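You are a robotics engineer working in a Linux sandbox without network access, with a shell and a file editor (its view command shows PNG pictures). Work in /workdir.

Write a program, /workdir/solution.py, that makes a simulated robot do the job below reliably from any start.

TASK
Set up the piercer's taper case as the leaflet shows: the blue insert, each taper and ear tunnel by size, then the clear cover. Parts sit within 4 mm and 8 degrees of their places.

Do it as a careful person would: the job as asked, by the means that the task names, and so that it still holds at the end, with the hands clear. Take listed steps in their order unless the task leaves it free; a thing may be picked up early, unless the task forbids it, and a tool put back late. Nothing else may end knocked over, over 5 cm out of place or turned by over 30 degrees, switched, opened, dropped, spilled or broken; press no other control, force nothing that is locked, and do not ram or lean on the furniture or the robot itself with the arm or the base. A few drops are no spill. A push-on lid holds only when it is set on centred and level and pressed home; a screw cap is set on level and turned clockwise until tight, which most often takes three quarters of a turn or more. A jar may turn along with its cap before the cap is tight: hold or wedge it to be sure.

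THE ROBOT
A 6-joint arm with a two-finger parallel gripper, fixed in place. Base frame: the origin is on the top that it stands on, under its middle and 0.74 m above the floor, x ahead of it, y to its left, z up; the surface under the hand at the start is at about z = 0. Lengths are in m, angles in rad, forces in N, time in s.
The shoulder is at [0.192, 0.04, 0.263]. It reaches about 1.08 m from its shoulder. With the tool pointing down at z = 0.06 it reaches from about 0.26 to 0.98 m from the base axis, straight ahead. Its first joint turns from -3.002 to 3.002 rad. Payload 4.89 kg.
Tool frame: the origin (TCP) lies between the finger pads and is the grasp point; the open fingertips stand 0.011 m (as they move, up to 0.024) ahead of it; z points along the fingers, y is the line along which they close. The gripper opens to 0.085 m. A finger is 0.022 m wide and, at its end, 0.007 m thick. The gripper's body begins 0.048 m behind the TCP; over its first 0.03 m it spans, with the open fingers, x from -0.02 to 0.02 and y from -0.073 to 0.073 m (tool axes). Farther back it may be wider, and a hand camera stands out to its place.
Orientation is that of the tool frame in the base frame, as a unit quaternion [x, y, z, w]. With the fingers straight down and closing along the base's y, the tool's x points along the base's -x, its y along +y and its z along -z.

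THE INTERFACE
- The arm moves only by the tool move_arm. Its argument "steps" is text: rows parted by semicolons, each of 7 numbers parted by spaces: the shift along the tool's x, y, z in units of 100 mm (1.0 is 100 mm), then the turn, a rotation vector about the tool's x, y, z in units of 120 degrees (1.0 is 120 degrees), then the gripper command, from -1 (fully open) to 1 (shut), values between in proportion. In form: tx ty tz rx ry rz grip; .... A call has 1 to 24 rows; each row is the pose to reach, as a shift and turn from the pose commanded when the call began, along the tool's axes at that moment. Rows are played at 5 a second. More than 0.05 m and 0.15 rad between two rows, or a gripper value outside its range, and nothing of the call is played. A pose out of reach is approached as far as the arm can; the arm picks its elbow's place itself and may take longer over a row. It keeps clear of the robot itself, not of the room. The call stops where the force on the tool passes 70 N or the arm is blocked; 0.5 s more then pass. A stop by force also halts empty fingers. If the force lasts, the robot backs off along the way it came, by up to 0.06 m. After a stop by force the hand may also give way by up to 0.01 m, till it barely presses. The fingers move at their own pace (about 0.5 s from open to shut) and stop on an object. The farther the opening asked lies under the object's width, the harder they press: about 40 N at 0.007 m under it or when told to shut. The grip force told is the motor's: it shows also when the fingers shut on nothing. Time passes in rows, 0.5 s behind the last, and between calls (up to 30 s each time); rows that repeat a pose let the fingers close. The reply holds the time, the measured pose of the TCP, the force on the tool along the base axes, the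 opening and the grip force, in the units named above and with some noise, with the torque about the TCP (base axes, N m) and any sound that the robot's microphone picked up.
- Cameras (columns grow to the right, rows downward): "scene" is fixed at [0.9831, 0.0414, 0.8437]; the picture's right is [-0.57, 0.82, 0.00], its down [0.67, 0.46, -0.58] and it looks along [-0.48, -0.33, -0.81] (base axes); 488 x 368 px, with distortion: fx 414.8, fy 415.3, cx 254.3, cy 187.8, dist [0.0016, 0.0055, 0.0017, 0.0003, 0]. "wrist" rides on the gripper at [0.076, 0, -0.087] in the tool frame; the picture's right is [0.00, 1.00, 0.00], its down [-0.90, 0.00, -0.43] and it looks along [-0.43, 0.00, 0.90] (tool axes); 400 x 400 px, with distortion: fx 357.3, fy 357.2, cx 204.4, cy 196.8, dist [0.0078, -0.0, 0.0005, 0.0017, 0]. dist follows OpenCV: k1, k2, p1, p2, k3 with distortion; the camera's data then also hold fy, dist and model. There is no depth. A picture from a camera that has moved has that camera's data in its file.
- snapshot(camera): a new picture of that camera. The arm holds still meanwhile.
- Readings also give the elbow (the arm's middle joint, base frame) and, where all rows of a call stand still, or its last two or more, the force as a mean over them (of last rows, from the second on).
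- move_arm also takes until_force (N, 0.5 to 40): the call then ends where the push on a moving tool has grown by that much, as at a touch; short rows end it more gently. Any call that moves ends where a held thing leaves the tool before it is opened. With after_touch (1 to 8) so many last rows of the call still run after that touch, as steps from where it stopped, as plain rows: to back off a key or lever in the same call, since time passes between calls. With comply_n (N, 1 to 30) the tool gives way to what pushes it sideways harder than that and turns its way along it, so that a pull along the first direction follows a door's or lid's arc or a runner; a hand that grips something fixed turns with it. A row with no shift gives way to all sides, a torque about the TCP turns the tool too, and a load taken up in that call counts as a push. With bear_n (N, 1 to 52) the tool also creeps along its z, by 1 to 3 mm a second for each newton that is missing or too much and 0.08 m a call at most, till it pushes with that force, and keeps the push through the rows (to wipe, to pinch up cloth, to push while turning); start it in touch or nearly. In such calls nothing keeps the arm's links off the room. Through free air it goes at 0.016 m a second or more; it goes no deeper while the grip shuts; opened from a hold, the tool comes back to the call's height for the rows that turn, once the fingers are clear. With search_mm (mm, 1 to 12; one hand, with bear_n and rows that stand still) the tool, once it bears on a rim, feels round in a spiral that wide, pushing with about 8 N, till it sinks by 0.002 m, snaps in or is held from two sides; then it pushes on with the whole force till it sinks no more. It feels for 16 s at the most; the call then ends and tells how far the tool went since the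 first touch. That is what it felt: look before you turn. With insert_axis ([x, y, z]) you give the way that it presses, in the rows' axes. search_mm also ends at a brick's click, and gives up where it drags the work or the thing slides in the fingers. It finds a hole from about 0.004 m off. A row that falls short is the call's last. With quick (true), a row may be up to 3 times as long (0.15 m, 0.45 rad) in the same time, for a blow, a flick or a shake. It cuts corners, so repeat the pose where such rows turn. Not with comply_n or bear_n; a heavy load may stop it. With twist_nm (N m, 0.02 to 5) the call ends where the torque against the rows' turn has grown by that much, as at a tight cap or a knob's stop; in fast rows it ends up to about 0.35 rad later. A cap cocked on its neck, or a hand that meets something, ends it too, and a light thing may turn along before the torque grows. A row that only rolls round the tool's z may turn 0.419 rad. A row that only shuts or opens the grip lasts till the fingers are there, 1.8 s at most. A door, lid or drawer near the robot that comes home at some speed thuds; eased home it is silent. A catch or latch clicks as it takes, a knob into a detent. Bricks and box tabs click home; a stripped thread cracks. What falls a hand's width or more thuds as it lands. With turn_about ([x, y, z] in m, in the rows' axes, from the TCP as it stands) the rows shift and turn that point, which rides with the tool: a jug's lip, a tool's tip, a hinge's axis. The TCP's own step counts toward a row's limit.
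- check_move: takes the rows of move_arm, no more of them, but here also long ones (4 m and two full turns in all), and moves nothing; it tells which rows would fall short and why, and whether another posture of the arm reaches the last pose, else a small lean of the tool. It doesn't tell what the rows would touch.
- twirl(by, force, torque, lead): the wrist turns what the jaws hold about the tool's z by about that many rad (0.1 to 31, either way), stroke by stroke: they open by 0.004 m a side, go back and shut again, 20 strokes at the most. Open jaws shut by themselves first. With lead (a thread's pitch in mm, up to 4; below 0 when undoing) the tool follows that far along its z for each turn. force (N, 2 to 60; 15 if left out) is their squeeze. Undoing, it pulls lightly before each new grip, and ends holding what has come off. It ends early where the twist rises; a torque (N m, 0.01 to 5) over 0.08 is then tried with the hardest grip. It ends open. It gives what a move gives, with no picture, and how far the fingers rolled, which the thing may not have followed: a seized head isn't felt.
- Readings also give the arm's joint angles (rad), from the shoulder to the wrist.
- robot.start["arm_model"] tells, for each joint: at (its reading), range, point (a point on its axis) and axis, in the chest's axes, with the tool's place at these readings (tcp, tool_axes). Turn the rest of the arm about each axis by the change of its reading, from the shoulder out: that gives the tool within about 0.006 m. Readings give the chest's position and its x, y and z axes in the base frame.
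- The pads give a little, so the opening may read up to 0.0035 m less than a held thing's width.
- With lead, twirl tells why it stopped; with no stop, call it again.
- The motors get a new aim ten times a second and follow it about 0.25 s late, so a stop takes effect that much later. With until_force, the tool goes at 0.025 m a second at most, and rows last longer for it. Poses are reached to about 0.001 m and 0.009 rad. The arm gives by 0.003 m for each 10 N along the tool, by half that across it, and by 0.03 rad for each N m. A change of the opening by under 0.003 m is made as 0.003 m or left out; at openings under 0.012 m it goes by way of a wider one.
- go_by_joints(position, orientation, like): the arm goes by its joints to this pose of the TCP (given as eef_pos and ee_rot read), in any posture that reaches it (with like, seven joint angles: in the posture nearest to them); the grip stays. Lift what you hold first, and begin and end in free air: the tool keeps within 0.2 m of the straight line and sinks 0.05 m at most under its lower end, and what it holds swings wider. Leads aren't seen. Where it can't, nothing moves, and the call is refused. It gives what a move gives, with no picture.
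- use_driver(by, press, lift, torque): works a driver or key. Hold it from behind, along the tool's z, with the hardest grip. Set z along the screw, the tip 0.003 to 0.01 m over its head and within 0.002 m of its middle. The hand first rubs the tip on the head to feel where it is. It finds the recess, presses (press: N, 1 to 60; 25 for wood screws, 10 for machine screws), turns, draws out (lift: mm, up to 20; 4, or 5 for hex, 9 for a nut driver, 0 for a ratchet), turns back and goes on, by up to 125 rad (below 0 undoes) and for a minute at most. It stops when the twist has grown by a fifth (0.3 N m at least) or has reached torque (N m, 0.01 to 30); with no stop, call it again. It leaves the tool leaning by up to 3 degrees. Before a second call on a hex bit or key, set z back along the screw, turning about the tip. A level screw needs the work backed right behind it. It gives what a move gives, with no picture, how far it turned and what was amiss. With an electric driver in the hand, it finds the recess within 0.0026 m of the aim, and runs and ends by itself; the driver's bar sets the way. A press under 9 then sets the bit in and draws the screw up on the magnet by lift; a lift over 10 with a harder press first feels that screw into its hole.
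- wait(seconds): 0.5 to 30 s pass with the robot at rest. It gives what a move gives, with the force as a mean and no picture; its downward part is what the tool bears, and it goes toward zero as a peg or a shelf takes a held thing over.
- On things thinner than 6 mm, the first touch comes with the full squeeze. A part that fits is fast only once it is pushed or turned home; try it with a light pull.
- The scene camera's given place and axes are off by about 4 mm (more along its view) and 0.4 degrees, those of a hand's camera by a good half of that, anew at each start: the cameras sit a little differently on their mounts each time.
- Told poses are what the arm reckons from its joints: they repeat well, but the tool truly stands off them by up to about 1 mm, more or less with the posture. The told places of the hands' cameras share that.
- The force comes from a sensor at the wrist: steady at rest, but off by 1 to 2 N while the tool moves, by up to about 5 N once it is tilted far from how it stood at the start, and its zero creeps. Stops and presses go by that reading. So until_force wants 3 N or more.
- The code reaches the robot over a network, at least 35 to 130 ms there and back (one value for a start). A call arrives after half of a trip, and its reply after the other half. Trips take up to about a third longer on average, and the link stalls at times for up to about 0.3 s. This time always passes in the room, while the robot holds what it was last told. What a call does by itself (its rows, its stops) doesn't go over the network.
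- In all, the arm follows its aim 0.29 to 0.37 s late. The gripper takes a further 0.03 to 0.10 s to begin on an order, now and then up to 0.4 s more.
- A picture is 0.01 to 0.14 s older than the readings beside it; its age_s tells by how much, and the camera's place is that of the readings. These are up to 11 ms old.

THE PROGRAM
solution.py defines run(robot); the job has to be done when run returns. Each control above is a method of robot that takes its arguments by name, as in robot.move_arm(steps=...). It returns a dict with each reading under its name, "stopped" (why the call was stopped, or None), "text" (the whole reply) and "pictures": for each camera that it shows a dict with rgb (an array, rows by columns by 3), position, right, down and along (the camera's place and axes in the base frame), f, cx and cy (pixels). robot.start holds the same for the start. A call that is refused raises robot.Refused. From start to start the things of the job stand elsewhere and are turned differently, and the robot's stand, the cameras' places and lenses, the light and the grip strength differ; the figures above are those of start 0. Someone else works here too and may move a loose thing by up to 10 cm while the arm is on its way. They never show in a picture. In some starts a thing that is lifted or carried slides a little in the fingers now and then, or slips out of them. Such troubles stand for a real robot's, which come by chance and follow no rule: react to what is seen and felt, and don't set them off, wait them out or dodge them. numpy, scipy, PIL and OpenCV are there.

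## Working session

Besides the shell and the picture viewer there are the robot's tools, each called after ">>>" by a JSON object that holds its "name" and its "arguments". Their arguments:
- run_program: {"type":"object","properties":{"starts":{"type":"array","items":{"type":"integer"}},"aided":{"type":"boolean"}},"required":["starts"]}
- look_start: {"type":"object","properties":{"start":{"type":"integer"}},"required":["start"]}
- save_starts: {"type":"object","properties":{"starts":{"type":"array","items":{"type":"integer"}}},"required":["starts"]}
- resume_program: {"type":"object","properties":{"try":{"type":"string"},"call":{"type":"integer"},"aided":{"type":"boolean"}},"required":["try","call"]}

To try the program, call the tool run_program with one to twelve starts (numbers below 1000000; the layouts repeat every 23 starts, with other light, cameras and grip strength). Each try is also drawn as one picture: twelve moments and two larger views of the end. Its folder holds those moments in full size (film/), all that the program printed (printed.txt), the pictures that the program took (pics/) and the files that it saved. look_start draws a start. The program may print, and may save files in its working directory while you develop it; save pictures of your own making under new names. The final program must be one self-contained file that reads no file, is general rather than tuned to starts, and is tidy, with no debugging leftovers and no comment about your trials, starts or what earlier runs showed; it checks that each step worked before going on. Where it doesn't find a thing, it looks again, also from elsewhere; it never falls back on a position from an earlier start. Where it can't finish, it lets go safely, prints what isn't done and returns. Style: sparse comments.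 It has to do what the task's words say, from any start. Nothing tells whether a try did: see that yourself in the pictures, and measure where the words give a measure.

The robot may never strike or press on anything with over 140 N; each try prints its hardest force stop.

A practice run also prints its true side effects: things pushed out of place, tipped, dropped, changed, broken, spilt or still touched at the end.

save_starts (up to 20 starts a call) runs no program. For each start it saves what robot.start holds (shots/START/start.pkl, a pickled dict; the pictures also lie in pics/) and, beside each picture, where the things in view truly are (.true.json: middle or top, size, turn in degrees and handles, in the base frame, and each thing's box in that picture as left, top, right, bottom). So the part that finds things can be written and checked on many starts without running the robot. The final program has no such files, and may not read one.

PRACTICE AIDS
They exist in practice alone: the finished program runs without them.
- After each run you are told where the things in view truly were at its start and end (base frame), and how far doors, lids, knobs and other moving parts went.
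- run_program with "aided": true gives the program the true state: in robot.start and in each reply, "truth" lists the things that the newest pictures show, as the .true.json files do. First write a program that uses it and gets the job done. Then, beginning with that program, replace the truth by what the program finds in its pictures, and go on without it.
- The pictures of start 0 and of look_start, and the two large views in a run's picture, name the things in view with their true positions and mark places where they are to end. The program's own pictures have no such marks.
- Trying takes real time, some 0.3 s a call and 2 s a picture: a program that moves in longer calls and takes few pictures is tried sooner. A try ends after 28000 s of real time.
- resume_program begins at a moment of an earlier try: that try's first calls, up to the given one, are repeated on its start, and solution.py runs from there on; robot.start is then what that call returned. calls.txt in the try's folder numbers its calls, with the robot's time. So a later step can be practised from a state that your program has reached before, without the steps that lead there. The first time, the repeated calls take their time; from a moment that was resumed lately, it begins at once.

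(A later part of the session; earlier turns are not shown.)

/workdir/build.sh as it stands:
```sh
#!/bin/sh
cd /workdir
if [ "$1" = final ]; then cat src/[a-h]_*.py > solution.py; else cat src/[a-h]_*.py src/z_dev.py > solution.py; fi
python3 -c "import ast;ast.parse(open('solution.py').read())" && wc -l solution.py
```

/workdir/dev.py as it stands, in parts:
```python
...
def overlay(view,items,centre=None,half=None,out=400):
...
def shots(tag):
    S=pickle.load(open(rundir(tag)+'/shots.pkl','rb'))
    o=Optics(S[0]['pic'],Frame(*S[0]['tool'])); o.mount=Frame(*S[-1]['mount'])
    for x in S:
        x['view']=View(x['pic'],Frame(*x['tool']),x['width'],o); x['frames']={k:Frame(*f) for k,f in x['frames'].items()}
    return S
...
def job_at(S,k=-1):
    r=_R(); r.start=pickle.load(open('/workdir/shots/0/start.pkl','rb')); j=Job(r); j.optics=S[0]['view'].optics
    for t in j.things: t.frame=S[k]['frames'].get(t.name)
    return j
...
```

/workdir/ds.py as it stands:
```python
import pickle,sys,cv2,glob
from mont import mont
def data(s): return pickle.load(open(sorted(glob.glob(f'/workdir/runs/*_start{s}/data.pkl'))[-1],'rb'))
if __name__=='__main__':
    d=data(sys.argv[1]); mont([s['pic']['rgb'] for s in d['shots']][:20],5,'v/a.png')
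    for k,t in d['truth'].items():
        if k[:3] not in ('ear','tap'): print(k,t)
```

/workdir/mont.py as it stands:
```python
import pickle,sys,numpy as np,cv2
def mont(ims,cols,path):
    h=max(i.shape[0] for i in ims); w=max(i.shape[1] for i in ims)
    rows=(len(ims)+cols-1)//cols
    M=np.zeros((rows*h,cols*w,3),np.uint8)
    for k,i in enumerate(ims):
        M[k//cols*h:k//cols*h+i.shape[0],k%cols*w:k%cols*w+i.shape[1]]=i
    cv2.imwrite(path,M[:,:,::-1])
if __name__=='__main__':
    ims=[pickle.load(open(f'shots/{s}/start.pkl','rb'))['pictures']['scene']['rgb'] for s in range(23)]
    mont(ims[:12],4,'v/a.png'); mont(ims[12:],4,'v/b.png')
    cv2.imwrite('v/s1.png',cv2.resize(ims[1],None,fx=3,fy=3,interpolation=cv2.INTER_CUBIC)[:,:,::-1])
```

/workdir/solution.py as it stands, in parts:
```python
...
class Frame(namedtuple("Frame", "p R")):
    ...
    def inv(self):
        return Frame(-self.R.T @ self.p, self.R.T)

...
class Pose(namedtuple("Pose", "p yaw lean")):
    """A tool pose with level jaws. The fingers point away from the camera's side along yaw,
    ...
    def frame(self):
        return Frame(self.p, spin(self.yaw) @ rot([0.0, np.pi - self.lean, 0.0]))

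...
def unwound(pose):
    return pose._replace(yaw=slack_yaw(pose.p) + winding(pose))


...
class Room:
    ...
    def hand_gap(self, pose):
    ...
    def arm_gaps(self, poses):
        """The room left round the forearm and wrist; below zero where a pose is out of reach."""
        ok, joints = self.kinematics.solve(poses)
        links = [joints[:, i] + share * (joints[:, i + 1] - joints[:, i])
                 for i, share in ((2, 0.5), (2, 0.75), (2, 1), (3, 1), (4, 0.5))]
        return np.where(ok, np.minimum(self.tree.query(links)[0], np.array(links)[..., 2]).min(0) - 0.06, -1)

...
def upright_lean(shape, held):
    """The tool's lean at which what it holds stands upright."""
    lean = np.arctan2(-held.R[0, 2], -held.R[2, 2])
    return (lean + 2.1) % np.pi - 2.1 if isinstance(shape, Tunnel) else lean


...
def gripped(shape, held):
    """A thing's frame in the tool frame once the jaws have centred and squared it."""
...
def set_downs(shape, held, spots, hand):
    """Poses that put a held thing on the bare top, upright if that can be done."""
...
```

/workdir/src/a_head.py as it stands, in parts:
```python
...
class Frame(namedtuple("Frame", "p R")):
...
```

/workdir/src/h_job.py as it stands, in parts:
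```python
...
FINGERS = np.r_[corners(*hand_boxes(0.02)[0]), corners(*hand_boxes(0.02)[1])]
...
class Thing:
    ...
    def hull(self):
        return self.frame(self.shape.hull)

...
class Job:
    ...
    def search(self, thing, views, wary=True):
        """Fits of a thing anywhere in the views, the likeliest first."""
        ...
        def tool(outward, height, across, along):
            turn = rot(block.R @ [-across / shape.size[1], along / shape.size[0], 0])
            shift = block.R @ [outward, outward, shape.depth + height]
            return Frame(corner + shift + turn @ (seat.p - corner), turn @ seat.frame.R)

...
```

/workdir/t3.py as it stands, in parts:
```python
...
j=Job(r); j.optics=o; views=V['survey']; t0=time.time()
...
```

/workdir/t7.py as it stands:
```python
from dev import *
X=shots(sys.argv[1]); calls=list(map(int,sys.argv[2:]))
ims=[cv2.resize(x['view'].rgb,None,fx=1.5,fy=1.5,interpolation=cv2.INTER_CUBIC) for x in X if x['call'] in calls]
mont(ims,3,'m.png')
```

```bash
cd /workdir && tail -32 runs/012_start0/log.txt | cut -c1-210; echo; echo ======; tail -42 runs/012_start9/log.txt | cut -c1-210
```

```text
[254]   chose (623.5,-187.7,29.8) yaw -121 lean 0 gap 0.9
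[256]   hold q 0.34 [ 0.5  0.1 25.8] lean 0.1 w 14.8 (624.0,-188.0,135.8) tilt 0 err [ 0.  -0.  -0.2] true tilt 0
[256]   track case True q 0.77 (565.8,-205.2,7.0) yaw 174.3 tilt 0.0 err [-0.2 -0.2 -0. ] true yaw 174.0 tilt 0
[258]   hold q 0.34 [ 0.   0.1 25.8] lean -0.1 w 14.8 (623.0,-187.7,56.9) tilt 0 err [-1.  -0.7 -0.1] true tilt 0
[258]   track case True q 0.80 (565.8,-205.6,7.0) yaw 174.4 tilt 0.0 err [-0.2 -0.6 -0. ] true yaw 174.0 tilt 0
[260]   hold q 0.32 [ 0.1  0.1 25.8] lean -0.2 w 14.8 (623.8,-186.6,27.8) tilt 1 err [-0.2 -0.6 -0.2] true tilt 0
[260]   track case True q 0.80 (565.8,-205.5,7.0) yaw 174.4 tilt 0.0 err [-0.2 -0.5 -0. ] true yaw 174.0 tilt 0
[262]   feel False off [-0.1 -0.3  0.3] mrad [-2.7 -2.7  0.1] F [0.2, -0.4, 0.3] T [0.05, 0.02, 0.0]
[263]   opening 21.7 -> 22.0 0.0
[264]   released
[268]  track case True q 0.82 (565.9,-205.4,7.0) yaw 174.4 tilt 0.0 err [-0.1 -0.4 -0. ] true yaw 174.0 tilt 0
[268]  seated 12 mm ear tunnel True q 0.69 (624.0,-187.5,12.0) tilt 2 err [ 0.  -0.5 -0. ] true tilt 0 off [ 0.1  0.7 -0. ]
[268] install 14 mm ear tunnel t=428.1 cpu=41
[273]   settle 14 mm ear tunnel q 0.75 (255.3,-74.5,7.8) tilt 13 err [-0.7 -1.5 -0.2] true tilt 0
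[273]  located 14 mm ear tunnel (255.3,-74.5,7.8) tilt 13 err [-0.7 -1.5 -0.2] true tilt 0
[273]  pick 14 mm ear tunnel t=438.5 cpu=41
[273]   chose (255.3,-81.9,27.2) yaw -90 lean -35 gap 14.1
[277]   track 14 mm ear tunnel True q 0.55 (255.6,-75.6,7.8) tilt 13 err [-0.4 -2.6 -0.2] true tilt 0
[279]   feel False off [ 0.6 -0.6  0. ] mrad [-0.4 -0.  -3.2] F [-0.5, 0.5, -1.3] T [0.05, -0.08, -0.03]
[280]   opening 9.7 -> 17.5 30.6
[281]  TROUBLE in choose : no room for the hand
[281]  TROUBLE in choose : no room for the hand
[281]  TROUBLE in choose : no room for the hand
[281]  TROUBLE in choose : no room for the hand
[281]  TROUBLE in choose : no room for the hand
[281]  TROUBLE in choose : no room for the hand
[281]  TROUBLE in choose : no room for the hand
[281]  TROUBLE in choose : no room for the hand
[281]  TROUBLE in install : no room for the hand
[281] TROUBLE in choose : no room for the hand
[281] TROUBLE in choose : no room for the hand
[281] end 455.0 cpu=105

======
[160]   hold q 0.33 [ 1.6  0.2 42.9] lean 4.6 w 17.6 (630.0,-174.5,64.0) tilt 0 err [ 0.  -0.5 -1. ] true tilt 0
[160]   track insert True q 0.75 (623.9,-186.1,11.5) yaw 62.1 tilt 0.0 err [-0.1 -0.1 -1.5] true yaw 62.0 tilt 0
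[162]   feel False off [ 0.1 -0.5  0.3] mrad [ 2.4  1.6 -0.8] F [-0.6, 0.2, -0.1] T [-0.01, -0.1, 0.01]
[163]   opening 23.7 -> 23.8 0.1
[164]   released
[168]  track insert True q 0.77 (624.0,-185.2,11.5) yaw 62.1 tilt 0.0 err [ 0.   0.8 -1.5] true yaw 62.0 tilt 0
[168]  seated 16 mm taper True q 0.28 (630.3,-173.5,42.9) tilt 2 err [ 0.3  0.5 -0.1] true tilt 0 off [0.1 1.1 0.1]
[168] install 18 mm taper t=299.7 cpu=43
[172]   settle 18 mm taper q 0.61 (868.7,-272.9,46.2) tilt 0 err [-0.3  0.1 -0.8] true tilt 0
[172]  located 18 mm taper (868.7,-272.9,46.2) tilt 0 err [-0.3  0.1 -0.8] true tilt 0
[172]  pick 18 mm taper t=304.3 cpu=43
[172]   chose (868.7,-272.9,47.4) yaw -195 lean 0 gap 37.2
[175]   track 18 mm taper True q 0.56 (868.3,-272.8,46.2) tilt 0 err [-0.7  0.2 -0.8] true tilt 0
[177]   feel False off [ 0.3  0.9 -0.5] mrad [-0.   0.  -1.2] F [0.2, -0.3, 0.8] T [0.03, 0.02, 0.0]
[178]   opening 11.7 -> 19.4 29.5
[179]  place 18 mm taper t=316.6 cpu=43
[179]   chose (647.0,-141.8,45.1) yaw -118 lean -0 gap 16.3
[180]   STOP stopped in row 12: the held thing left the tool; the commanded pose is now the measured one |  F [0.0, -0.1, -0.2] T [0.05, -0.02, -0.01]
[180]   SOUND ['heard: thud']
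[180]   TROUBLE in place : stopped in row 12: the held thing left the tool; the commanded pose is now the measured one
[181]  opening 25.7 -> 25.2 0.0
[181]  released
[185]   settle 18 mm taper q -1.00 None
[191]  search 18 mm taper q 0.61 (753.7,-191.9,11.2) tilt 102 err [-0.3  0.1 -0.8] true tilt 104 cpu=47
[195]   settle 18 mm taper q 0.67 (754.1,-191.3,11.0) tilt 103 err [ 0.1  0.7 -1. ] true tilt 104
[195]  located 18 mm taper (754.1,-191.3,11.0) tilt 103 err [ 0.1  0.7 -1. ] true tilt 104
[195]  pick 18 mm taper t=345.4 cpu=47
[195]   chose (746.5,-187.8,27.1) yaw -25 lean -35 gap 5.7
[198]   track 18 mm taper True q 0.65 (754.4,-191.5,11.0) tilt 103 err [ 0.4  0.5 -1. ] true tilt 104
[200]   feel False off [ 0.1  0.1 -0.1] mrad [-4.1  1.4  1.7] F [-0.1, -1.1, -1.3] T [0.18, 0.08, -0.08]
[201]   opening 11.7 -> 19.1 30.3
[202]  TROUBLE in choose : no room for the hand
[202]  TROUBLE in choose : no room for the hand
[202]  TROUBLE in choose : no room for the hand
[202]  TROUBLE in choose : no room for the hand
[202]  TROUBLE in choose : no room for the hand
[202]  TROUBLE in choose : no room for the hand
[202]  TROUBLE in choose : no room for the hand
[202]  TROUBLE in install : no room for the hand
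[202] TROUBLE in choose : no room for the hand
[202] TROUBLE in choose : no room for the hand
[202] end 359.3 cpu=56
```

```bash
cd /workdir && sed -n '/install 18 mm taper/,$p' runs/012_start2/log.txt | cut -c1-210 | head -60; echo ======; sed -n '/review/,$p' runs/012_start1/log.txt | cut -c1-200 | head -50
```

```text
[173] install 18 mm taper t=297.7 cpu=39
[177]   settle 18 mm taper q 0.57 (970.1,-278.8,46.2) tilt 0 err [ 0.1 -0.8 -0.8] true tilt 0
[177]  located 18 mm taper (970.1,-278.8,46.2) tilt 0 err [ 0.1 -0.8 -0.8] true tilt 0
[177]  pick 18 mm taper t=303.1 cpu=39
[177]   chose (968.0,-278.3,48.9) yaw -15 lean 10 gap 37.5
[180]   track 18 mm taper True q 0.57 (970.5,-278.8,46.2) tilt 0 err [ 0.5 -0.8 -0.8] true tilt 0
[182]   feel False off [-0.4  0.6 -0.2] mrad [1.7 0.6 4. ] F [0.3, 0.5, -0.3] T [-0.05, 0.03, -0.02]
[183]   opening 11.7 -> 19.6 42.1
[184]   STOP stopped in row 4: the held thing left the tool; the commanded pose is now the measured one |  F [0.1, 0.5, -0.3] T [-0.07, 0.01, -0.02]
[184]   TROUBLE in pick : stopped in row 4: the held thing left the tool; the commanded pose is now the measured one
[185]  opening 25.7 -> 26.0 0.0
[185]  released
[189]   settle 18 mm taper q -1.00 None
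[195]  search 18 mm taper q 0.56 (928.4,-294.0,14.8) tilt 89 err [ 0.4 -1.  -1.2] true tilt 90 cpu=43
[199]   settle 18 mm taper q 0.62 (927.8,-293.9,16.6) tilt 91 err [-0.2 -0.9  0.6] true tilt 90
[199]  located 18 mm taper (927.8,-293.9,16.6) tilt 91 err [-0.2 -0.9  0.6] true tilt 90
[199]  pick 18 mm taper t=337.0 cpu=43
[199]   chose (936.2,-296.7,35.5) yaw -19 lean 35 gap 14.0
[202]   track 18 mm taper True q 0.45 (927.3,-293.4,16.6) tilt 91 err [-0.7 -0.4  0.6] true tilt 90
[204]   feel True off [0.8 0.2 7. ] mrad [-3.1  1.9  1.3] F [0.8, -0.2, 1.3] T [-0.01, 0.04, -0.02]
[204]   TROUBLE in pick : something is in the way at the 18 mm taper
[209]   settle 18 mm taper q 0.62 (928.8,-293.6,15.5) tilt 89 err [ 0.8 -0.6 -0.5] true tilt 90
[209]  located 18 mm taper (928.8,-293.6,15.5) tilt 89 err [ 0.8 -0.6 -0.5] true tilt 90
[209]  pick 18 mm taper t=351.0 cpu=44
[209]   chose (937.2,-296.4,33.4) yaw -18 lean 35 gap 13.4
[212]   track 18 mm taper True q 0.52 (929.9,-293.8,15.5) tilt 89 err [ 1.9 -0.8 -0.5] true tilt 90
[214]   feel True off [1.2 0.3 4.8] mrad [ 3.4 -7.4  1. ] F [0.7, 0.2, -0.1] T [-0.01, 0.06, -0.03]
[214]   TROUBLE in pick : something is in the way at the 18 mm taper
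[219]   settle 18 mm taper q 0.63 (927.0,-293.1,16.1) tilt 89 err [ 0.  -0.1  0.1] true tilt 90
[219]  located 18 mm taper (927.0,-293.1,16.1) tilt 89 err [ 0.  -0.1  0.1] true tilt 90
[219]  pick 18 mm taper t=364.3 cpu=44
[219]   chose (936.3,-296.4,34.1) yaw -19 lean 30 gap 21.3
[222]   track 18 mm taper True q 0.58 (927.6,-293.1,16.1) tilt 89 err [ 0.6 -0.1  0.1] true tilt 90
[224]   feel True off [ 0.3 -0.   8.8] mrad [-3.  -1.7 -4. ] F [0.4, 1.0, 0.6] T [-0.09, 0.0, -0.06]
[224]   TROUBLE in pick : something is in the way at the 18 mm taper
[229]   settle 18 mm taper q 0.62 (927.4,-293.2,15.7) tilt 90 err [ 0.4 -0.2 -0.3] true tilt 90
[229]  located 18 mm taper (927.4,-293.2,15.7) tilt 90 err [ 0.4 -0.2 -0.3] true tilt 90
[229]  pick 18 mm taper t=377.4 cpu=45
[229]   chose (935.8,-296.2,34.4) yaw -19 lean 35 gap 13.2
[232]   track 18 mm taper True q 0.54 (928.1,-293.5,15.7) tilt 90 err [ 1.1 -0.5 -0.3] true tilt 90
[234]   feel True off [ 0.2 -0.1  5.4] mrad [-0.8  0.4 -4.2] F [-0.1, -0.2, -0.1] T [0.04, -0.02, 0.0]
[234]   TROUBLE in pick : something is in the way at the 18 mm taper
[239]   settle 18 mm taper q 0.63 (926.2,-292.7,15.6) tilt 90 err [ 0.2 -0.7 -0.4] true tilt 90
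[239]  located 18 mm taper (926.2,-292.7,15.6) tilt 90 err [ 0.2 -0.7 -0.4] true tilt 90
[239]  pick 18 mm taper t=391.2 cpu=46
[239]   chose (935.4,-296.1,34.6) yaw -20 lean 30 gap 21.7
[242]   track 18 mm taper True q 0.55 (926.8,-292.9,15.6) tilt 90 err [ 0.8 -0.9 -0.4] true tilt 90
[244]   feel True off [-0.1 -0.2  8.2] mrad [3.7 1.2 1.3] F [0.8, -0.2, 1.2] T [0.01, 0.04, 0.0]
[244]   TROUBLE in pick : something is in the way at the 18 mm taper
[249]   settle 18 mm taper q 0.65 (926.1,-292.8,15.6) tilt 91 err [ 0.1 -0.8 -0.4] true tilt 90
[249]  located 18 mm taper (926.1,-292.8,15.6) tilt 91 err [ 0.1 -0.8 -0.4] true tilt 90
[249]  pick 18 mm taper t=403.9 cpu=46
[249]   chose (935.4,-296.2,34.7) yaw -20 lean 30 gap 21.9
[252]   track 18 mm taper True q 0.54 (926.4,-292.8,15.6) tilt 91 err [ 0.4 -0.8 -0.4] true tilt 90
[254]   feel True off [-0.1 -0.3  8.2] mrad [ 1.8 -4.6  5.2] F [-0.2, 0.2, 1.4] T [-0.02, 0.07, -0.03]
[254]   TROUBLE in pick : something is in the way at the 18 mm taper
[259]   settle 18 mm taper q 0.62 (926.4,-293.0,15.2) tilt 91 err [ 0.4 -1.  -0.8] true tilt 90
[259]  located 18 mm taper (926.4,-293.0,15.2) tilt 91 err [ 0.4 -1.  -0.8] true tilt 90
[259]  pick 18 mm taper t=416.9 cpu=47
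[259]   chose (934.7,-296.1,34.0) yaw -20 lean 35 gap 12.4
======
[574] review t=906.6 cpu=86
[578]   settle insert q 0.60 (588.4,-65.6,12.9) yaw 108.5 tilt 4.3 err [ 0.4  0.4 -1.1] true yaw 108.0 tilt 0
[578]  located insert (588.4,-65.6,12.9) yaw 108.5 tilt 4.3 err [ 0.4  0.4 -1.1] true yaw 108.0 tilt 0
[584]  track case True q 0.58 (608.1,-58.2,6.8) yaw 108.7 tilt 4.3 err [-0.9 -0.2 -0.2] true yaw 109.0 tilt 0
[584]   settle insert q 0.50 (587.6,-66.1,11.5) yaw 108.3 tilt 0.0 err [-0.4 -0.1 -2.5] true yaw 108.0 tilt 0
[584]  seated insert False q 0.50 (587.7,-65.9,12.9) yaw 108.7 tilt 4.3 err [-0.3  0.1 -1.1] true yaw 108.0 tilt 0 off [-0.8  0.2 -0. ]
[584]  track insert True q 0.48 (588.6,-65.6,12.9) yaw 108.5 tilt 4.3 err [ 0.6  0.4 -1.1] true yaw 108.0 tilt 0
[584]  seated 10 mm taper True q 0.40 (617.5,-147.9,40.7) tilt 3 err [1.5 0.1 1.7] true tilt 0 off [ 0.8 -0.4 -0. ]
[584]  track insert True q 0.48 (588.6,-65.6,12.9) yaw 108.5 tilt 4.3 err [ 0.6  0.4 -1.1] true yaw 108.0 tilt 0
[584]  seated 12 mm taper True q 0.41 (606.3,-118.0,41.7) tilt 1 err [1.3 0.  1.7] true tilt 0 off [ 0.7 -0.4 -0.2]
[584]  track insert True q 0.48 (588.6,-65.6,12.9) yaw 108.5 tilt 4.3 err [ 0.6  0.4 -1.1] true yaw 108.0 tilt 0
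[584]  seated 14 mm taper True q 0.26 (596.1,-85.9,43.1) tilt 4 err [1.1 0.1 1.1] true tilt 0 off [-0.1  1.1  0. ]
[584]  track insert True q 0.48 (588.6,-65.6,12.9) yaw 108.5 tilt 4.3 err [ 0.6  0.4 -1.1] true yaw 108.0 tilt 0
[584]  seated 16 mm taper False q 0.14 (585.7,-52.8,44.1) tilt 5 err [1.7 0.2 1.1] true tilt 0 off [-0.5  1.8 -0.1]
[584]  track insert True q 0.48 (588.6,-65.6,12.9) yaw 108.5 tilt 4.3 err [ 0.6  0.4 -1.1] true yaw 108.0 tilt 0
[584]  seated 18 mm taper True q 0.40 (572.8,-19.1,45.3) tilt 1 err [ 0.8 -0.1  0.3] true tilt 0 off [ 0.1  0.1 -0. ]
[584]  track insert True q 0.48 (588.6,-65.6,12.9) yaw 108.5 tilt 4.3 err [ 0.6  0.4 -1.1] true yaw 108.0 tilt 0
[584]  seated 20 mm taper True q 0.53 (561.6,16.5,46.6) tilt 4 err [1.6 0.5 0.6] true tilt 0 off [0.3 1.8 0.2]
[584]  track case True q 0.58 (608.1,-58.3,6.8) yaw 108.7 tilt 4.3 err [-0.9 -0.3 -0.2] true yaw 109.0 tilt 0
[584]  seated 10 mm ear tunnel True q 0.71 (659.1,-134.0,10.8) tilt 3 err [ 0.1 -1.  -1.2] true tilt 0 off [-0.3  0.   0.1]
[584]  track case True q 0.58 (608.1,-58.3,6.8) yaw 108.7 tilt 4.3 err [-0.9 -0.3 -0.2] true yaw 109.0 tilt 0
[584]  seated 12 mm ear tunnel True q 0.72 (648.9,-103.7,10.8) tilt 4 err [-0.1 -0.7 -1.2] true tilt 0 off [-0.3  0.1  0.4]
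[584]  track case True q 0.58 (608.1,-58.3,6.8) yaw 108.7 tilt 4.3 err [-0.9 -0.3 -0.2] true yaw 109.0 tilt 0
[584]  seated 14 mm ear tunnel True q 0.64 (638.1,-71.7,10.8) tilt 3 err [-0.9 -0.7 -1.2] true tilt 0 off [-0.5  0.   0.7]
[584]  track case True q 0.58 (608.1,-58.3,6.8) yaw 108.7 tilt 4.3 err [-0.9 -0.3 -0.2] true yaw 109.0 tilt 0
[584]  seated 16 mm ear tunnel True q 0.65 (627.0,-38.4,10.5) tilt 3 err [-1.  -0.4 -1.5] true tilt 180 off [-0.4 -0.1  0.7]
[584]  track case True q 0.58 (608.1,-58.3,6.8) yaw 108.7 tilt 4.3 err [-0.9 -0.3 -0.2] true yaw 109.0 tilt 0
[584]  seated 18 mm ear tunnel True q 0.59 (615.5,-3.8,10.4) tilt 1 err [-0.5  0.2 -1.6] true tilt 0 off [ 0.3 -0.5  0.9]
[584]  track case True q 0.58 (608.1,-58.3,6.8) yaw 108.7 tilt 4.3 err [-0.9 -0.3 -0.2] true yaw 109.0 tilt 0
[584]  seated 20 mm ear tunnel True q 0.55 (603.6,31.3,9.8) tilt 1 err [-0.4  0.3 -2.2] true tilt 0 off [ 0.4 -0.5  0.5]
[584] install insert t=918.0 cpu=88
[588]  track case True q 0.35 (607.4,-58.2,6.8) yaw 108.6 tilt 4.3 err [-1.6 -0.2 -0.2] true yaw 109.0 tilt 0
[588]   settle insert q 0.60 (588.0,-65.6,12.3) yaw 108.6 tilt 5.0 err [-0.   0.4 -1.7] true yaw 108.0 tilt 0
[588]  seated insert True q 0.60 (588.0,-65.6,12.3) yaw 108.6 tilt 5.0 err [-0.   0.4 -1.7] true yaw 108.0 tilt 0 off [-0.8 -0.7 -0.5]
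[588] install 16 mm taper t=923.9 cpu=88
[592]  track insert True q 0.61 (588.0,-65.2,12.3) yaw 108.5 tilt 5.0 err [ 0.   0.8 -1.7] true yaw 108.0 tilt 0
[592]  seated 16 mm taper False q 0.11 (585.7,-52.8,44.1) tilt 5 err [1.7 0.2 1.1] true tilt 0 off [-1.   1.3  0.5]
[596]   settle 16 mm taper q -1.00 None
[602]  survey t=945.2 cpu=92
[625]  survey t=980.1 cpu=97
[647]  search 16 mm taper q 0.22 (603.8,-46.3,28.7) tilt 88 err [ 19.8   6.7 -14.3] true tilt 0 cpu=102
[651]   settle 16 mm taper q 0.12 (610.4,-41.8,28.5) tilt 85 err [ 26.4  11.2 -14.5] true tilt 0
[651]  TROUBLE in locate : the 16 mm taper was not found
[652] end 1024.6 cpu=103
```

```bash
cd /workdir && python3 t7.py 012_start1 576 578 582 590 592 && cp m.png m1.png && python3 t7.py 012_start2 197 199 202 && cp m.png m2.png
```

```text
(no output)
```

View /workdir/m1.png

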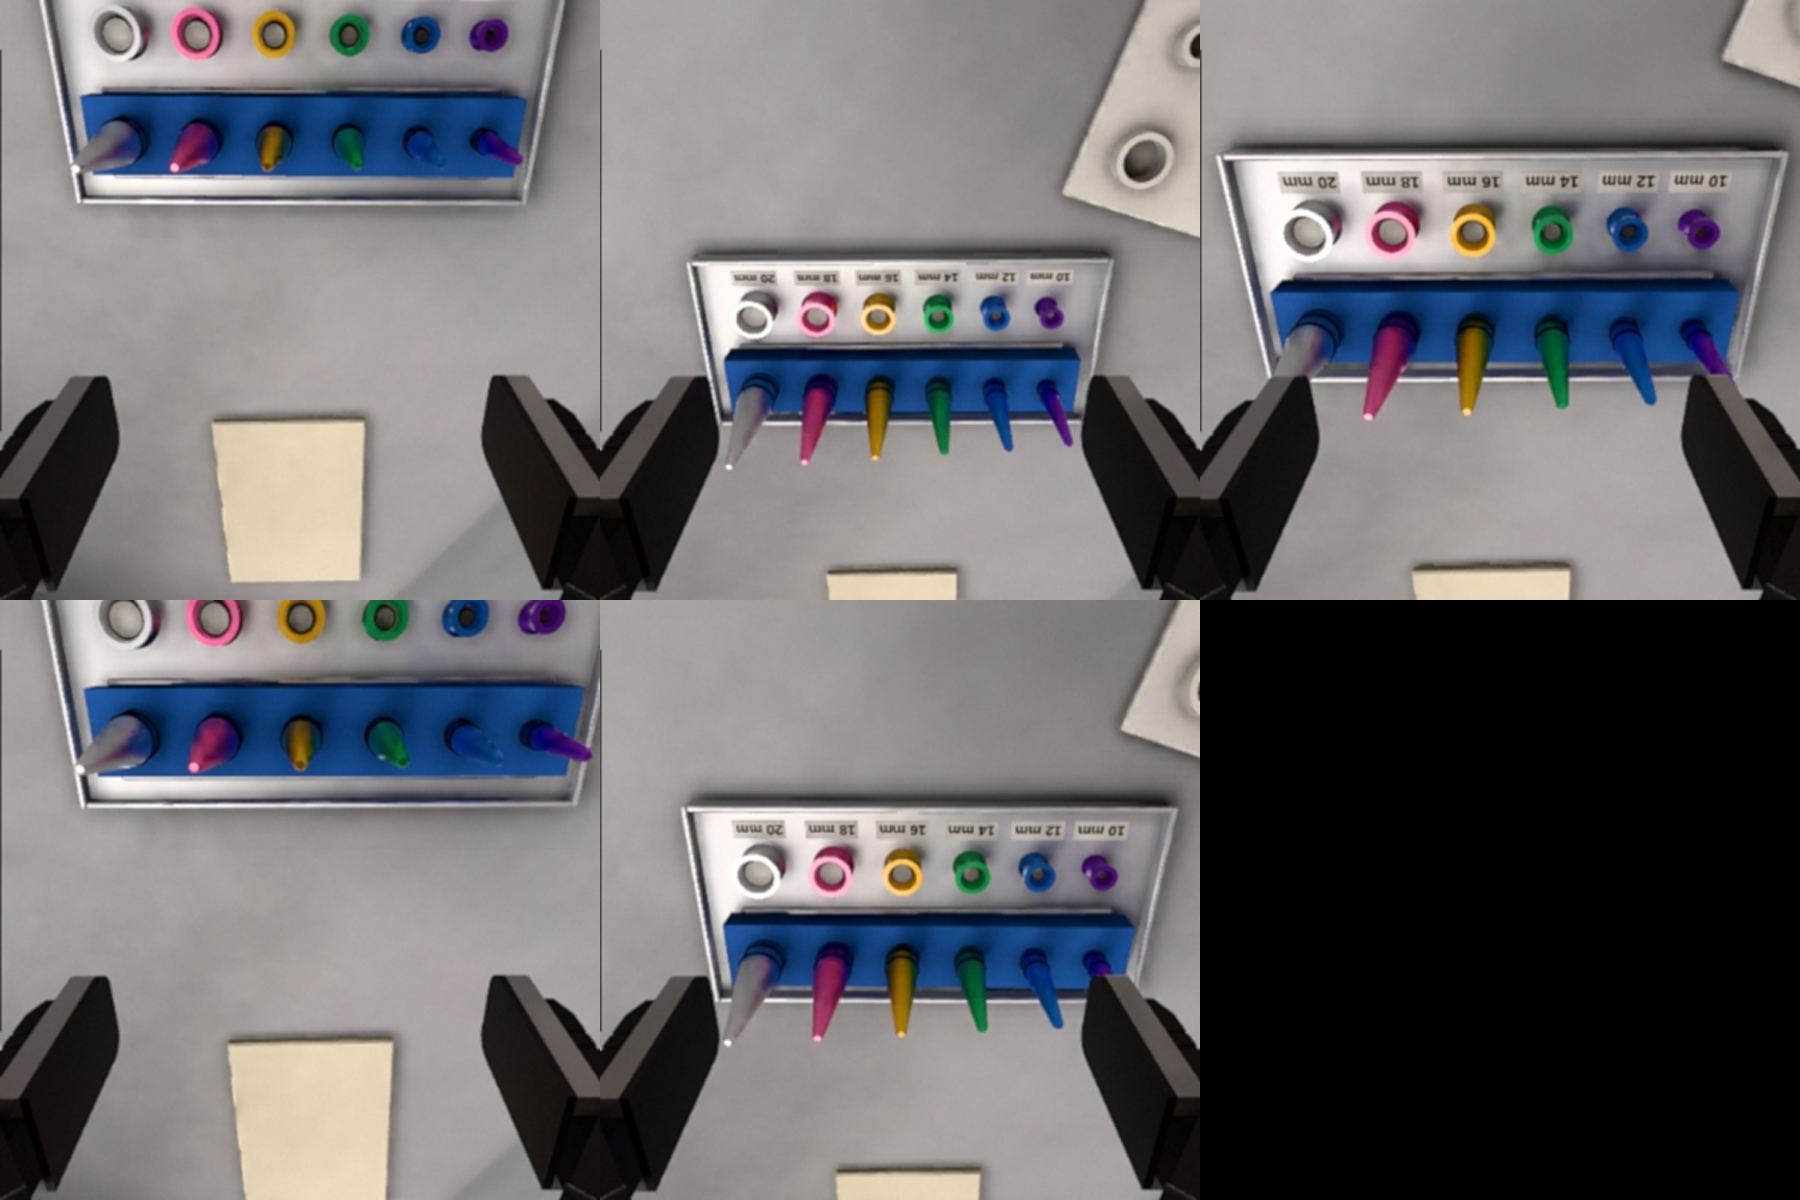

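View /workdir/m2.png

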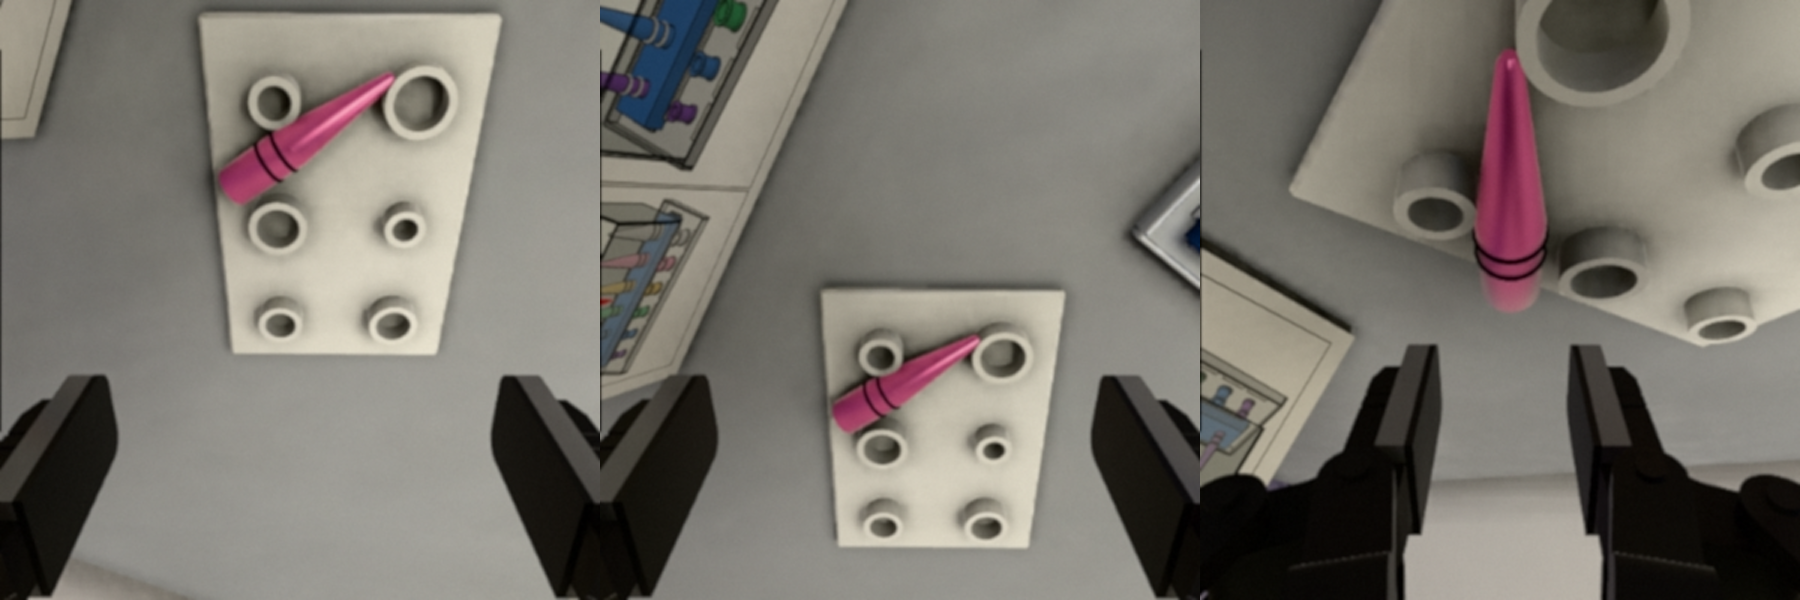

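```bash
cd /workdir && ls -la --time-style=full-iso runs/012_start*/solution.py runs/012_start*/log.txt runs/012_start*/film.png runs/011_start0/film.png build.sh src/h_job.py | cut -c30-; cat > t11.py <<'E'
from dev import *
X=shots('012_start9'); j=job_at(X); j.spots=X[-1]['spots']; print(len(j.spots))
part=j.tapers[4]; shape=part.shape
pose=Pose(np.array([.7465,-.1878,.0271]),np.radians(-25),np.radians(-35))
j.load=part; j.held=gripped(shape,pose.frame.inv()@part.frame); print(j.held.p*1e3,np.degrees(upright_lean(shape,j.held)))
room=j.room(shape.width+.012,load=True)
gaps = room.tree.query(np.c_[j.spots, np.zeros(len(j.spots))])[0]
costs = 20 * np.maximum(0, shape.hull[:, 0].max() + 0.07 - gaps)
costs += np.linalg.norm(j.spots - pose.p[:2], axis=1) + 3 * np.abs(np.hypot(*np.transpose(j.spots)) - 0.6)
spots = [(costs[i], j.spots[i]) for i in np.argsort(costs)[:40:3]]
print(spots)
opts=list(set_downs(shape,j.held,spots,FINGERS)); print(len(opts))
for c,p in opts[::40]: print(round(c,2),p.p*1e3,np.degrees([p.yaw,p.lean]),room.hand_gap(p)*1e3,room.arm_gaps([unwound(p)]))
E
python3 t11.py
```

```text
220 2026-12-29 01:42:30.921438432 +0000 build.sh
083 1970-01-01 00:00:00.000000000 +0000 runs/011_start0/film.png
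824 1970-01-01 00:00:00.000000000 +0000 runs/012_start0/film.png
902 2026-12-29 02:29:57.281558486 +0000 runs/012_start0/log.txt
657 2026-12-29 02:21:01.717613460 +0000 runs/012_start0/solution.py
695 1970-01-01 00:00:00.000000000 +0000 runs/012_start1/film.png
199 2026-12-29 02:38:06.375324311 +0000 runs/012_start1/log.txt
657 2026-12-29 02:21:00.982042173 +0000 runs/012_start1/solution.py
559 1970-01-01 00:00:00.000000000 +0000 runs/012_start2/film.png
781 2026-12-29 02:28:32.309775778 +0000 runs/012_start2/log.txt
657 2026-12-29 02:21:01.558156346 +0000 runs/012_start2/solution.py
063 1970-01-01 00:00:00.000000000 +0000 runs/012_start9/film.png
982 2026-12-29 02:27:38.705552642 +0000 runs/012_start9/log.txt
657 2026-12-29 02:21:01.636029011 +0000 runs/012_start9/solution.py
477 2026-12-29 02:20:45.564090276 +0000 src/h_job.py
527
[21.27 -0.   23.23] 68.34200053159553
[(np.float64(0.3812652516807338), array([ 0.54, -0.1 ])), (np.float64(0.5136811316383053), array([ 0.6 , -0.02])), (np.float64(0.6194320963613547), array([ 0.52, -0.1 ])), (np.float64(0.6813089937609103), array([ 0.58, -0.04])), (np.float64(0.7448266340413382), array([ 0.56, -0.36])), (np.float64(0.7838465251080357), array([ 0.52, -0.08])), (np.float64(0.7952317113574517), array([ 0.56, -0.38])), (np.float64(0.8293374059051688), array([ 0.58, -0.38])), (np.float64(0.8410875068254057), array([ 0.74, -0.36])), (np.float64(0.8535193089902249), array([0.58, 0.  ])), (np.float64(0.886192801987063), array([ 0.6 , -0.38])), (np.float64(0.9182690044066997), array([ 0.74, -0.04])), (np.float64(0.9317772798977695), array([ 0.58, -0.1 ])), (np.float64(0.9413977563530699), array([ 0.7 , -0.36]))]
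168
8.42 [ 544.34 -100.     26.72] [  0.   -21.66] -22.418852619684035 [0.12]
8.92 [577.83 -36.24  26.72] [120.   -21.66] -22.418852619684035 [0.12]
8.93 [ 557.83 -383.76   26.72] [240.   -21.66] -22.418852619684035 [0.05]
8.96 [ 604.34 -380.     26.72] [  0.   -21.66] -22.418852619684035 [0.07]
9.21 [ 697.83 -356.24   26.72] [120.   -21.66] -22.418852619684035 [0.06]
```

```bash
cd /workdir && grep -h "hold" runs/012_start*/log.txt | awk '{print}' | python3 -c "
import sys,re
for l in sys.stdin:
    m=re.search(r'err \[(.*?)\]',l); e=[float(v) for v in m.group(1).split()]
    t=re.search(r'tilt ([\d.]+) err.*tilt (\d+)',l); q=float(re.search(r'q (-?[\d.]+)',l).group(1))
    d=abs(float(t.group(1))-min(float(t.group(2)),180-float(t.group(2))))
    if max(map(abs,e))>1.7 or d>2 or q<.2: print(l.strip()[:170])
"; grep -n "hold q" runs/012_start1/log.txt | awk 'NR%3==0' | cut -c1-120; python3 t7.py 012_start1 81 85 210 260 2>&1 | tail -1
```

```text
[231]   hold q 0.48 [-0.5 -0.  25.8] lean 5.0 w 13.1 (657.8,-133.3,138.1) tilt 0 err [-1.2 -0.3 -1.9] true tilt 0
[239]   hold q 0.51 [-0.7 -0.  25.8] lean 4.7 w 13.1 (658.6,-134.6,27.7) tilt 0 err [-2.4 -0.6 -1.3] true tilt 0
[310]   hold q 0.40 [ 4.4  0.1 30.4] lean 9.3 w 17.3 (637.1,-70.8,137.9) tilt 0 err [-0.9 -0.8 -1.1] true tilt 11
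[312]   hold q 0.37 [ 4.6  0.  30.4] lean 9.6 w 17.3 (638.0,-70.7,57.3) tilt 0 err [-1.  -0.7 -1.7] true tilt 11
[314]   hold q 0.38 [ 4.6  0.1 30.4] lean 9.9 w 17.3 (638.1,-72.3,28.0) tilt 0 err [-1.9 -1.3 -1. ] true tilt 10
[318]   hold q 0.34 [ 4.6  0.1 30.3] lean 10.1 w 17.3 (638.9,-70.7,28.3) tilt 0 err [-1.1 -0.7 -1.7] true tilt 10
[322]   hold q 0.35 [ 4.6  0.1 30.3] lean 10.3 w 17.3 (637.5,-71.6,28.6) tilt 1 err [-1.5 -1.6 -1.4] true tilt 10
[326]   hold q 0.37 [ 4.7  0.1 30.3] lean 10.5 w 17.3 (638.8,-71.6,29.3) tilt 0 err [-1.2 -1.6 -1.7] true tilt 9
[330]   hold q 0.38 [ 3.2  0.1 30.3] lean 10.6 w 16.8 (636.5,-72.6,28.0) tilt 0 err [-2.5 -1.6 -3. ] true tilt 8
[334]   hold q 0.37 [ 3.1  0.1 30.2] lean 10.7 w 16.8 (637.7,-72.3,28.0) tilt 0 err [-3.3 -2.3 -3. ] true tilt 8
[338]   hold q 0.38 [ 3.1  0.1 30.2] lean 10.7 w 16.8 (637.4,-72.0,28.2) tilt 1 err [-2.6 -2.  -2.8] true tilt 8
[342]   hold q 0.41 [ 2.9  0.1 30.2] lean 10.9 w 16.8 (638.2,-71.6,28.1) tilt 0 err [-2.8 -2.6 -2.9] true tilt 8
[408]   hold q 0.08 [-0.4  0.  25.1] lean -0.2 w 19.6 (627.2,-37.7,136.3) tilt 0 err [-0.8 -0.7  0.3] true tilt 180
[449]   hold q 0.39 [-1.9 -0.  24.8] lean -0.2 w 20.5 (614.4,-4.8,136.5) tilt 0 err [-2.6  0.2 -2.5] true tilt 0
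[451]   hold q 0.65 [-1.7 -0.1 24.7] lean -0.1 w 20.5 (614.7,-3.8,56.7) tilt 0 err [-2.3  0.2 -2.3] true tilt 0
[453]   hold q 0.51 [-1.7 -0.1 24.7] lean -0.2 w 20.5 (615.6,-3.8,28.7) tilt 0 err [-2.4  0.2 -2.3] true tilt 0
[457]   hold q 0.53 [-1.6 -0.1 24.6] lean -0.3 w 20.5 (615.6,-4.3,28.7) tilt 1 err [-2.4 -0.3 -1.3] true tilt 0
[461]   hold q 0.52 [-1.6 -0.1 24.6] lean -0.3 w 20.5 (615.5,-4.2,28.0) tilt 0 err [-2.5 -0.2 -2. ] true tilt 0
[132]   hold q 0.46 [15.9 -0.1 41.2] lean 30.4 w 15.7 (713.5,-219.5,172.0) tilt 0 err [ 2.5 -0.5  0. ] true tilt 0
[134]   hold q 0.48 [16.  -0.1 41.1] lean 30.5 w 15.7 (714.3,-220.8,91.0) tilt 0 err [ 2.3 -0.8 -0. ] true tilt 0
[136]   hold q 0.47 [16.  -0.1 41.1] lean 30.6 w 15.7 (715.0,-220.2,62.4) tilt 0 err [ 2.  -0.2 -0.6] true tilt 0
[140]   hold q 0.47 [16.1 -0.1 41.1] lean 30.7 w 15.7 (715.1,-220.1,62.7) tilt 1 err [ 2.1 -0.1 -0.3] true tilt 0
[163]   hold q 0.37 [ 3.8  0.1 42.6] lean 9.3 w 17.6 (677.8,-220.7,93.0) tilt 0 err [ 1.8 -0.7 -0. ] true tilt 0
45:[56]   hold q 0.81 [-0.3 -0.  29.7] lean -0.1 w 38.0 (588.6,-67.2,22.3) yaw 108.4 tilt 0.1 err [ 0.6 -1.2 -0.7] true 
68:[85]   hold q 0.36 [-0.8 -0.  41.6] lean -1.0 w 11.5 (616.1,-150.1,59.1) tilt 0 err [ 0.1 -1.1  0.1] true tilt 1
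89:[110]   hold q 0.32 [-1.3  0.2 41.5] lean -0.8 w 13.6 (605.7,-120.4,60.6) tilt 0 err [ 0.7 -0.4 -0.4] true tilt 1
110:[135]   hold q 0.33 [-0.9  0.  41.4] lean -0.8 w 15.6 (595.3,-87.3,62.7) tilt 0 err [ 0.3 -1.3 -0.3] true tilt 1
131:[160]   hold q 0.35 [-1.  -0.  41.1] lean -0.3 w 17.7 (583.4,-54.7,64.4) tilt 0 err [ 0.4 -0.7 -0.6] true tilt 0
152:[185]   hold q 0.35 [-1.2 -0.  41.9] lean -1.0 w 19.6 (572.3,-20.2,65.7) tilt 0 err [ 0.3 -1.2 -0.3] true tilt 1
173:[210]   hold q 0.62 [-1.8  0.  41.6] lean -0.7 w 21.6 (561.1,14.4,66.8) tilt 0 err [ 0.1 -0.6 -0.2] true tilt 1
194:[235]   hold q 0.52 [-0.6 -0.  25.8] lean 4.9 w 13.1 (658.5,-134.9,28.8) tilt 0 err [-1.5 -0.9 -1.2] true tilt 0
229:[281]   hold q 0.25 [ 0.4 -0.1 26. ] lean 0.2 w 15.6 (648.2,-103.6,135.8) tilt 0 err [ 0.2 -0.6 -0.2] true tilt 0
236:[289]   hold q 0.36 [-0.2 -0.1 26. ] lean -0.1 w 15.6 (648.4,-104.1,28.1) tilt 0 err [-0.6 -1.1  0.1] true tilt 0
257:[314]   hold q 0.38 [ 4.6  0.1 30.4] lean 9.9 w 17.3 (638.1,-72.3,28.0) tilt 0 err [-1.9 -1.3 -1. ] true tilt 10
266:[326]   hold q 0.37 [ 4.7  0.1 30.3] lean 10.5 w 17.3 (638.8,-71.6,29.3) tilt 0 err [-1.2 -1.6 -1.7] true tilt 9
275:[338]   hold q 0.38 [ 3.1  0.1 30.2] lean 10.7 w 16.8 (637.4,-72.0,28.2) tilt 1 err [-2.6 -2.  -2.8] true tilt 8
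298:[365]   hold q 0.60 [-0.1 -0.  25.7] lean -0.7 w 16.8 (638.6,-70.7,57.2) tilt 0 err [-0.4  0.3  0.2] true tilt 0
332:[408]   hold q 0.08 [-0.4  0.  25.1] lean -0.2 w 19.6 (627.2,-37.7,136.3) tilt 0 err [-0.8 -0.7  0.3] true tilt 180
365:[449]   hold q 0.39 [-1.9 -0.  24.8] lean -0.2 w 20.5 (614.4,-4.8,136.5) tilt 0 err [-2.6  0.2 -2.5] true tilt 0
372:[457]   hold q 0.53 [-1.6 -0.1 24.6] lean -0.3 w 20.5 (615.6,-4.3,28.7) tilt 1 err [-2.4 -0.3 -1.3] true tilt 0
411:[564]   hold q 0.45 [-0.7  0.1 25.3] lean 0.6 w 23.2 (603.9,30.6,56.7) tilt 0 err [-0.1 -0.4 -0.3] true tilt 0
```

```bash
cd /workdir && cat > t12.py <<'E'
from dev import *
# in-hand pictures: t12.py tag:call ...
ims=[]; cache={}
for a in sys.argv[1:]:
    tag,c=a.split(':'); X=cache.setdefault(tag,None) or shots(tag); cache[tag]=X
    x=[x for x in X if x['call']==int(c)][0]; v=x['view']; j=job_at(X); th=[t for t in j.things if t.name==x['load']][0]
    fr=v.tool@Frame(*x['held']); cen=v.tool([0,0,.015])
    im=overlay(v,[],cen,100,400); g=(np.clip(im/255.,0,1)**.6*255).astype(np.uint8)
    ims+= [g, overlay(v,[(th.shape,fr)],cen,100,400)]
mont(ims,4,'m.png')
E
python3 t12.py 012_start1:81 012_start1:135 012_start1:210 012_start2:134 012_start1:281 012_start1:312 012_start1:408 012_start1:451
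```

```text
(no output)
```

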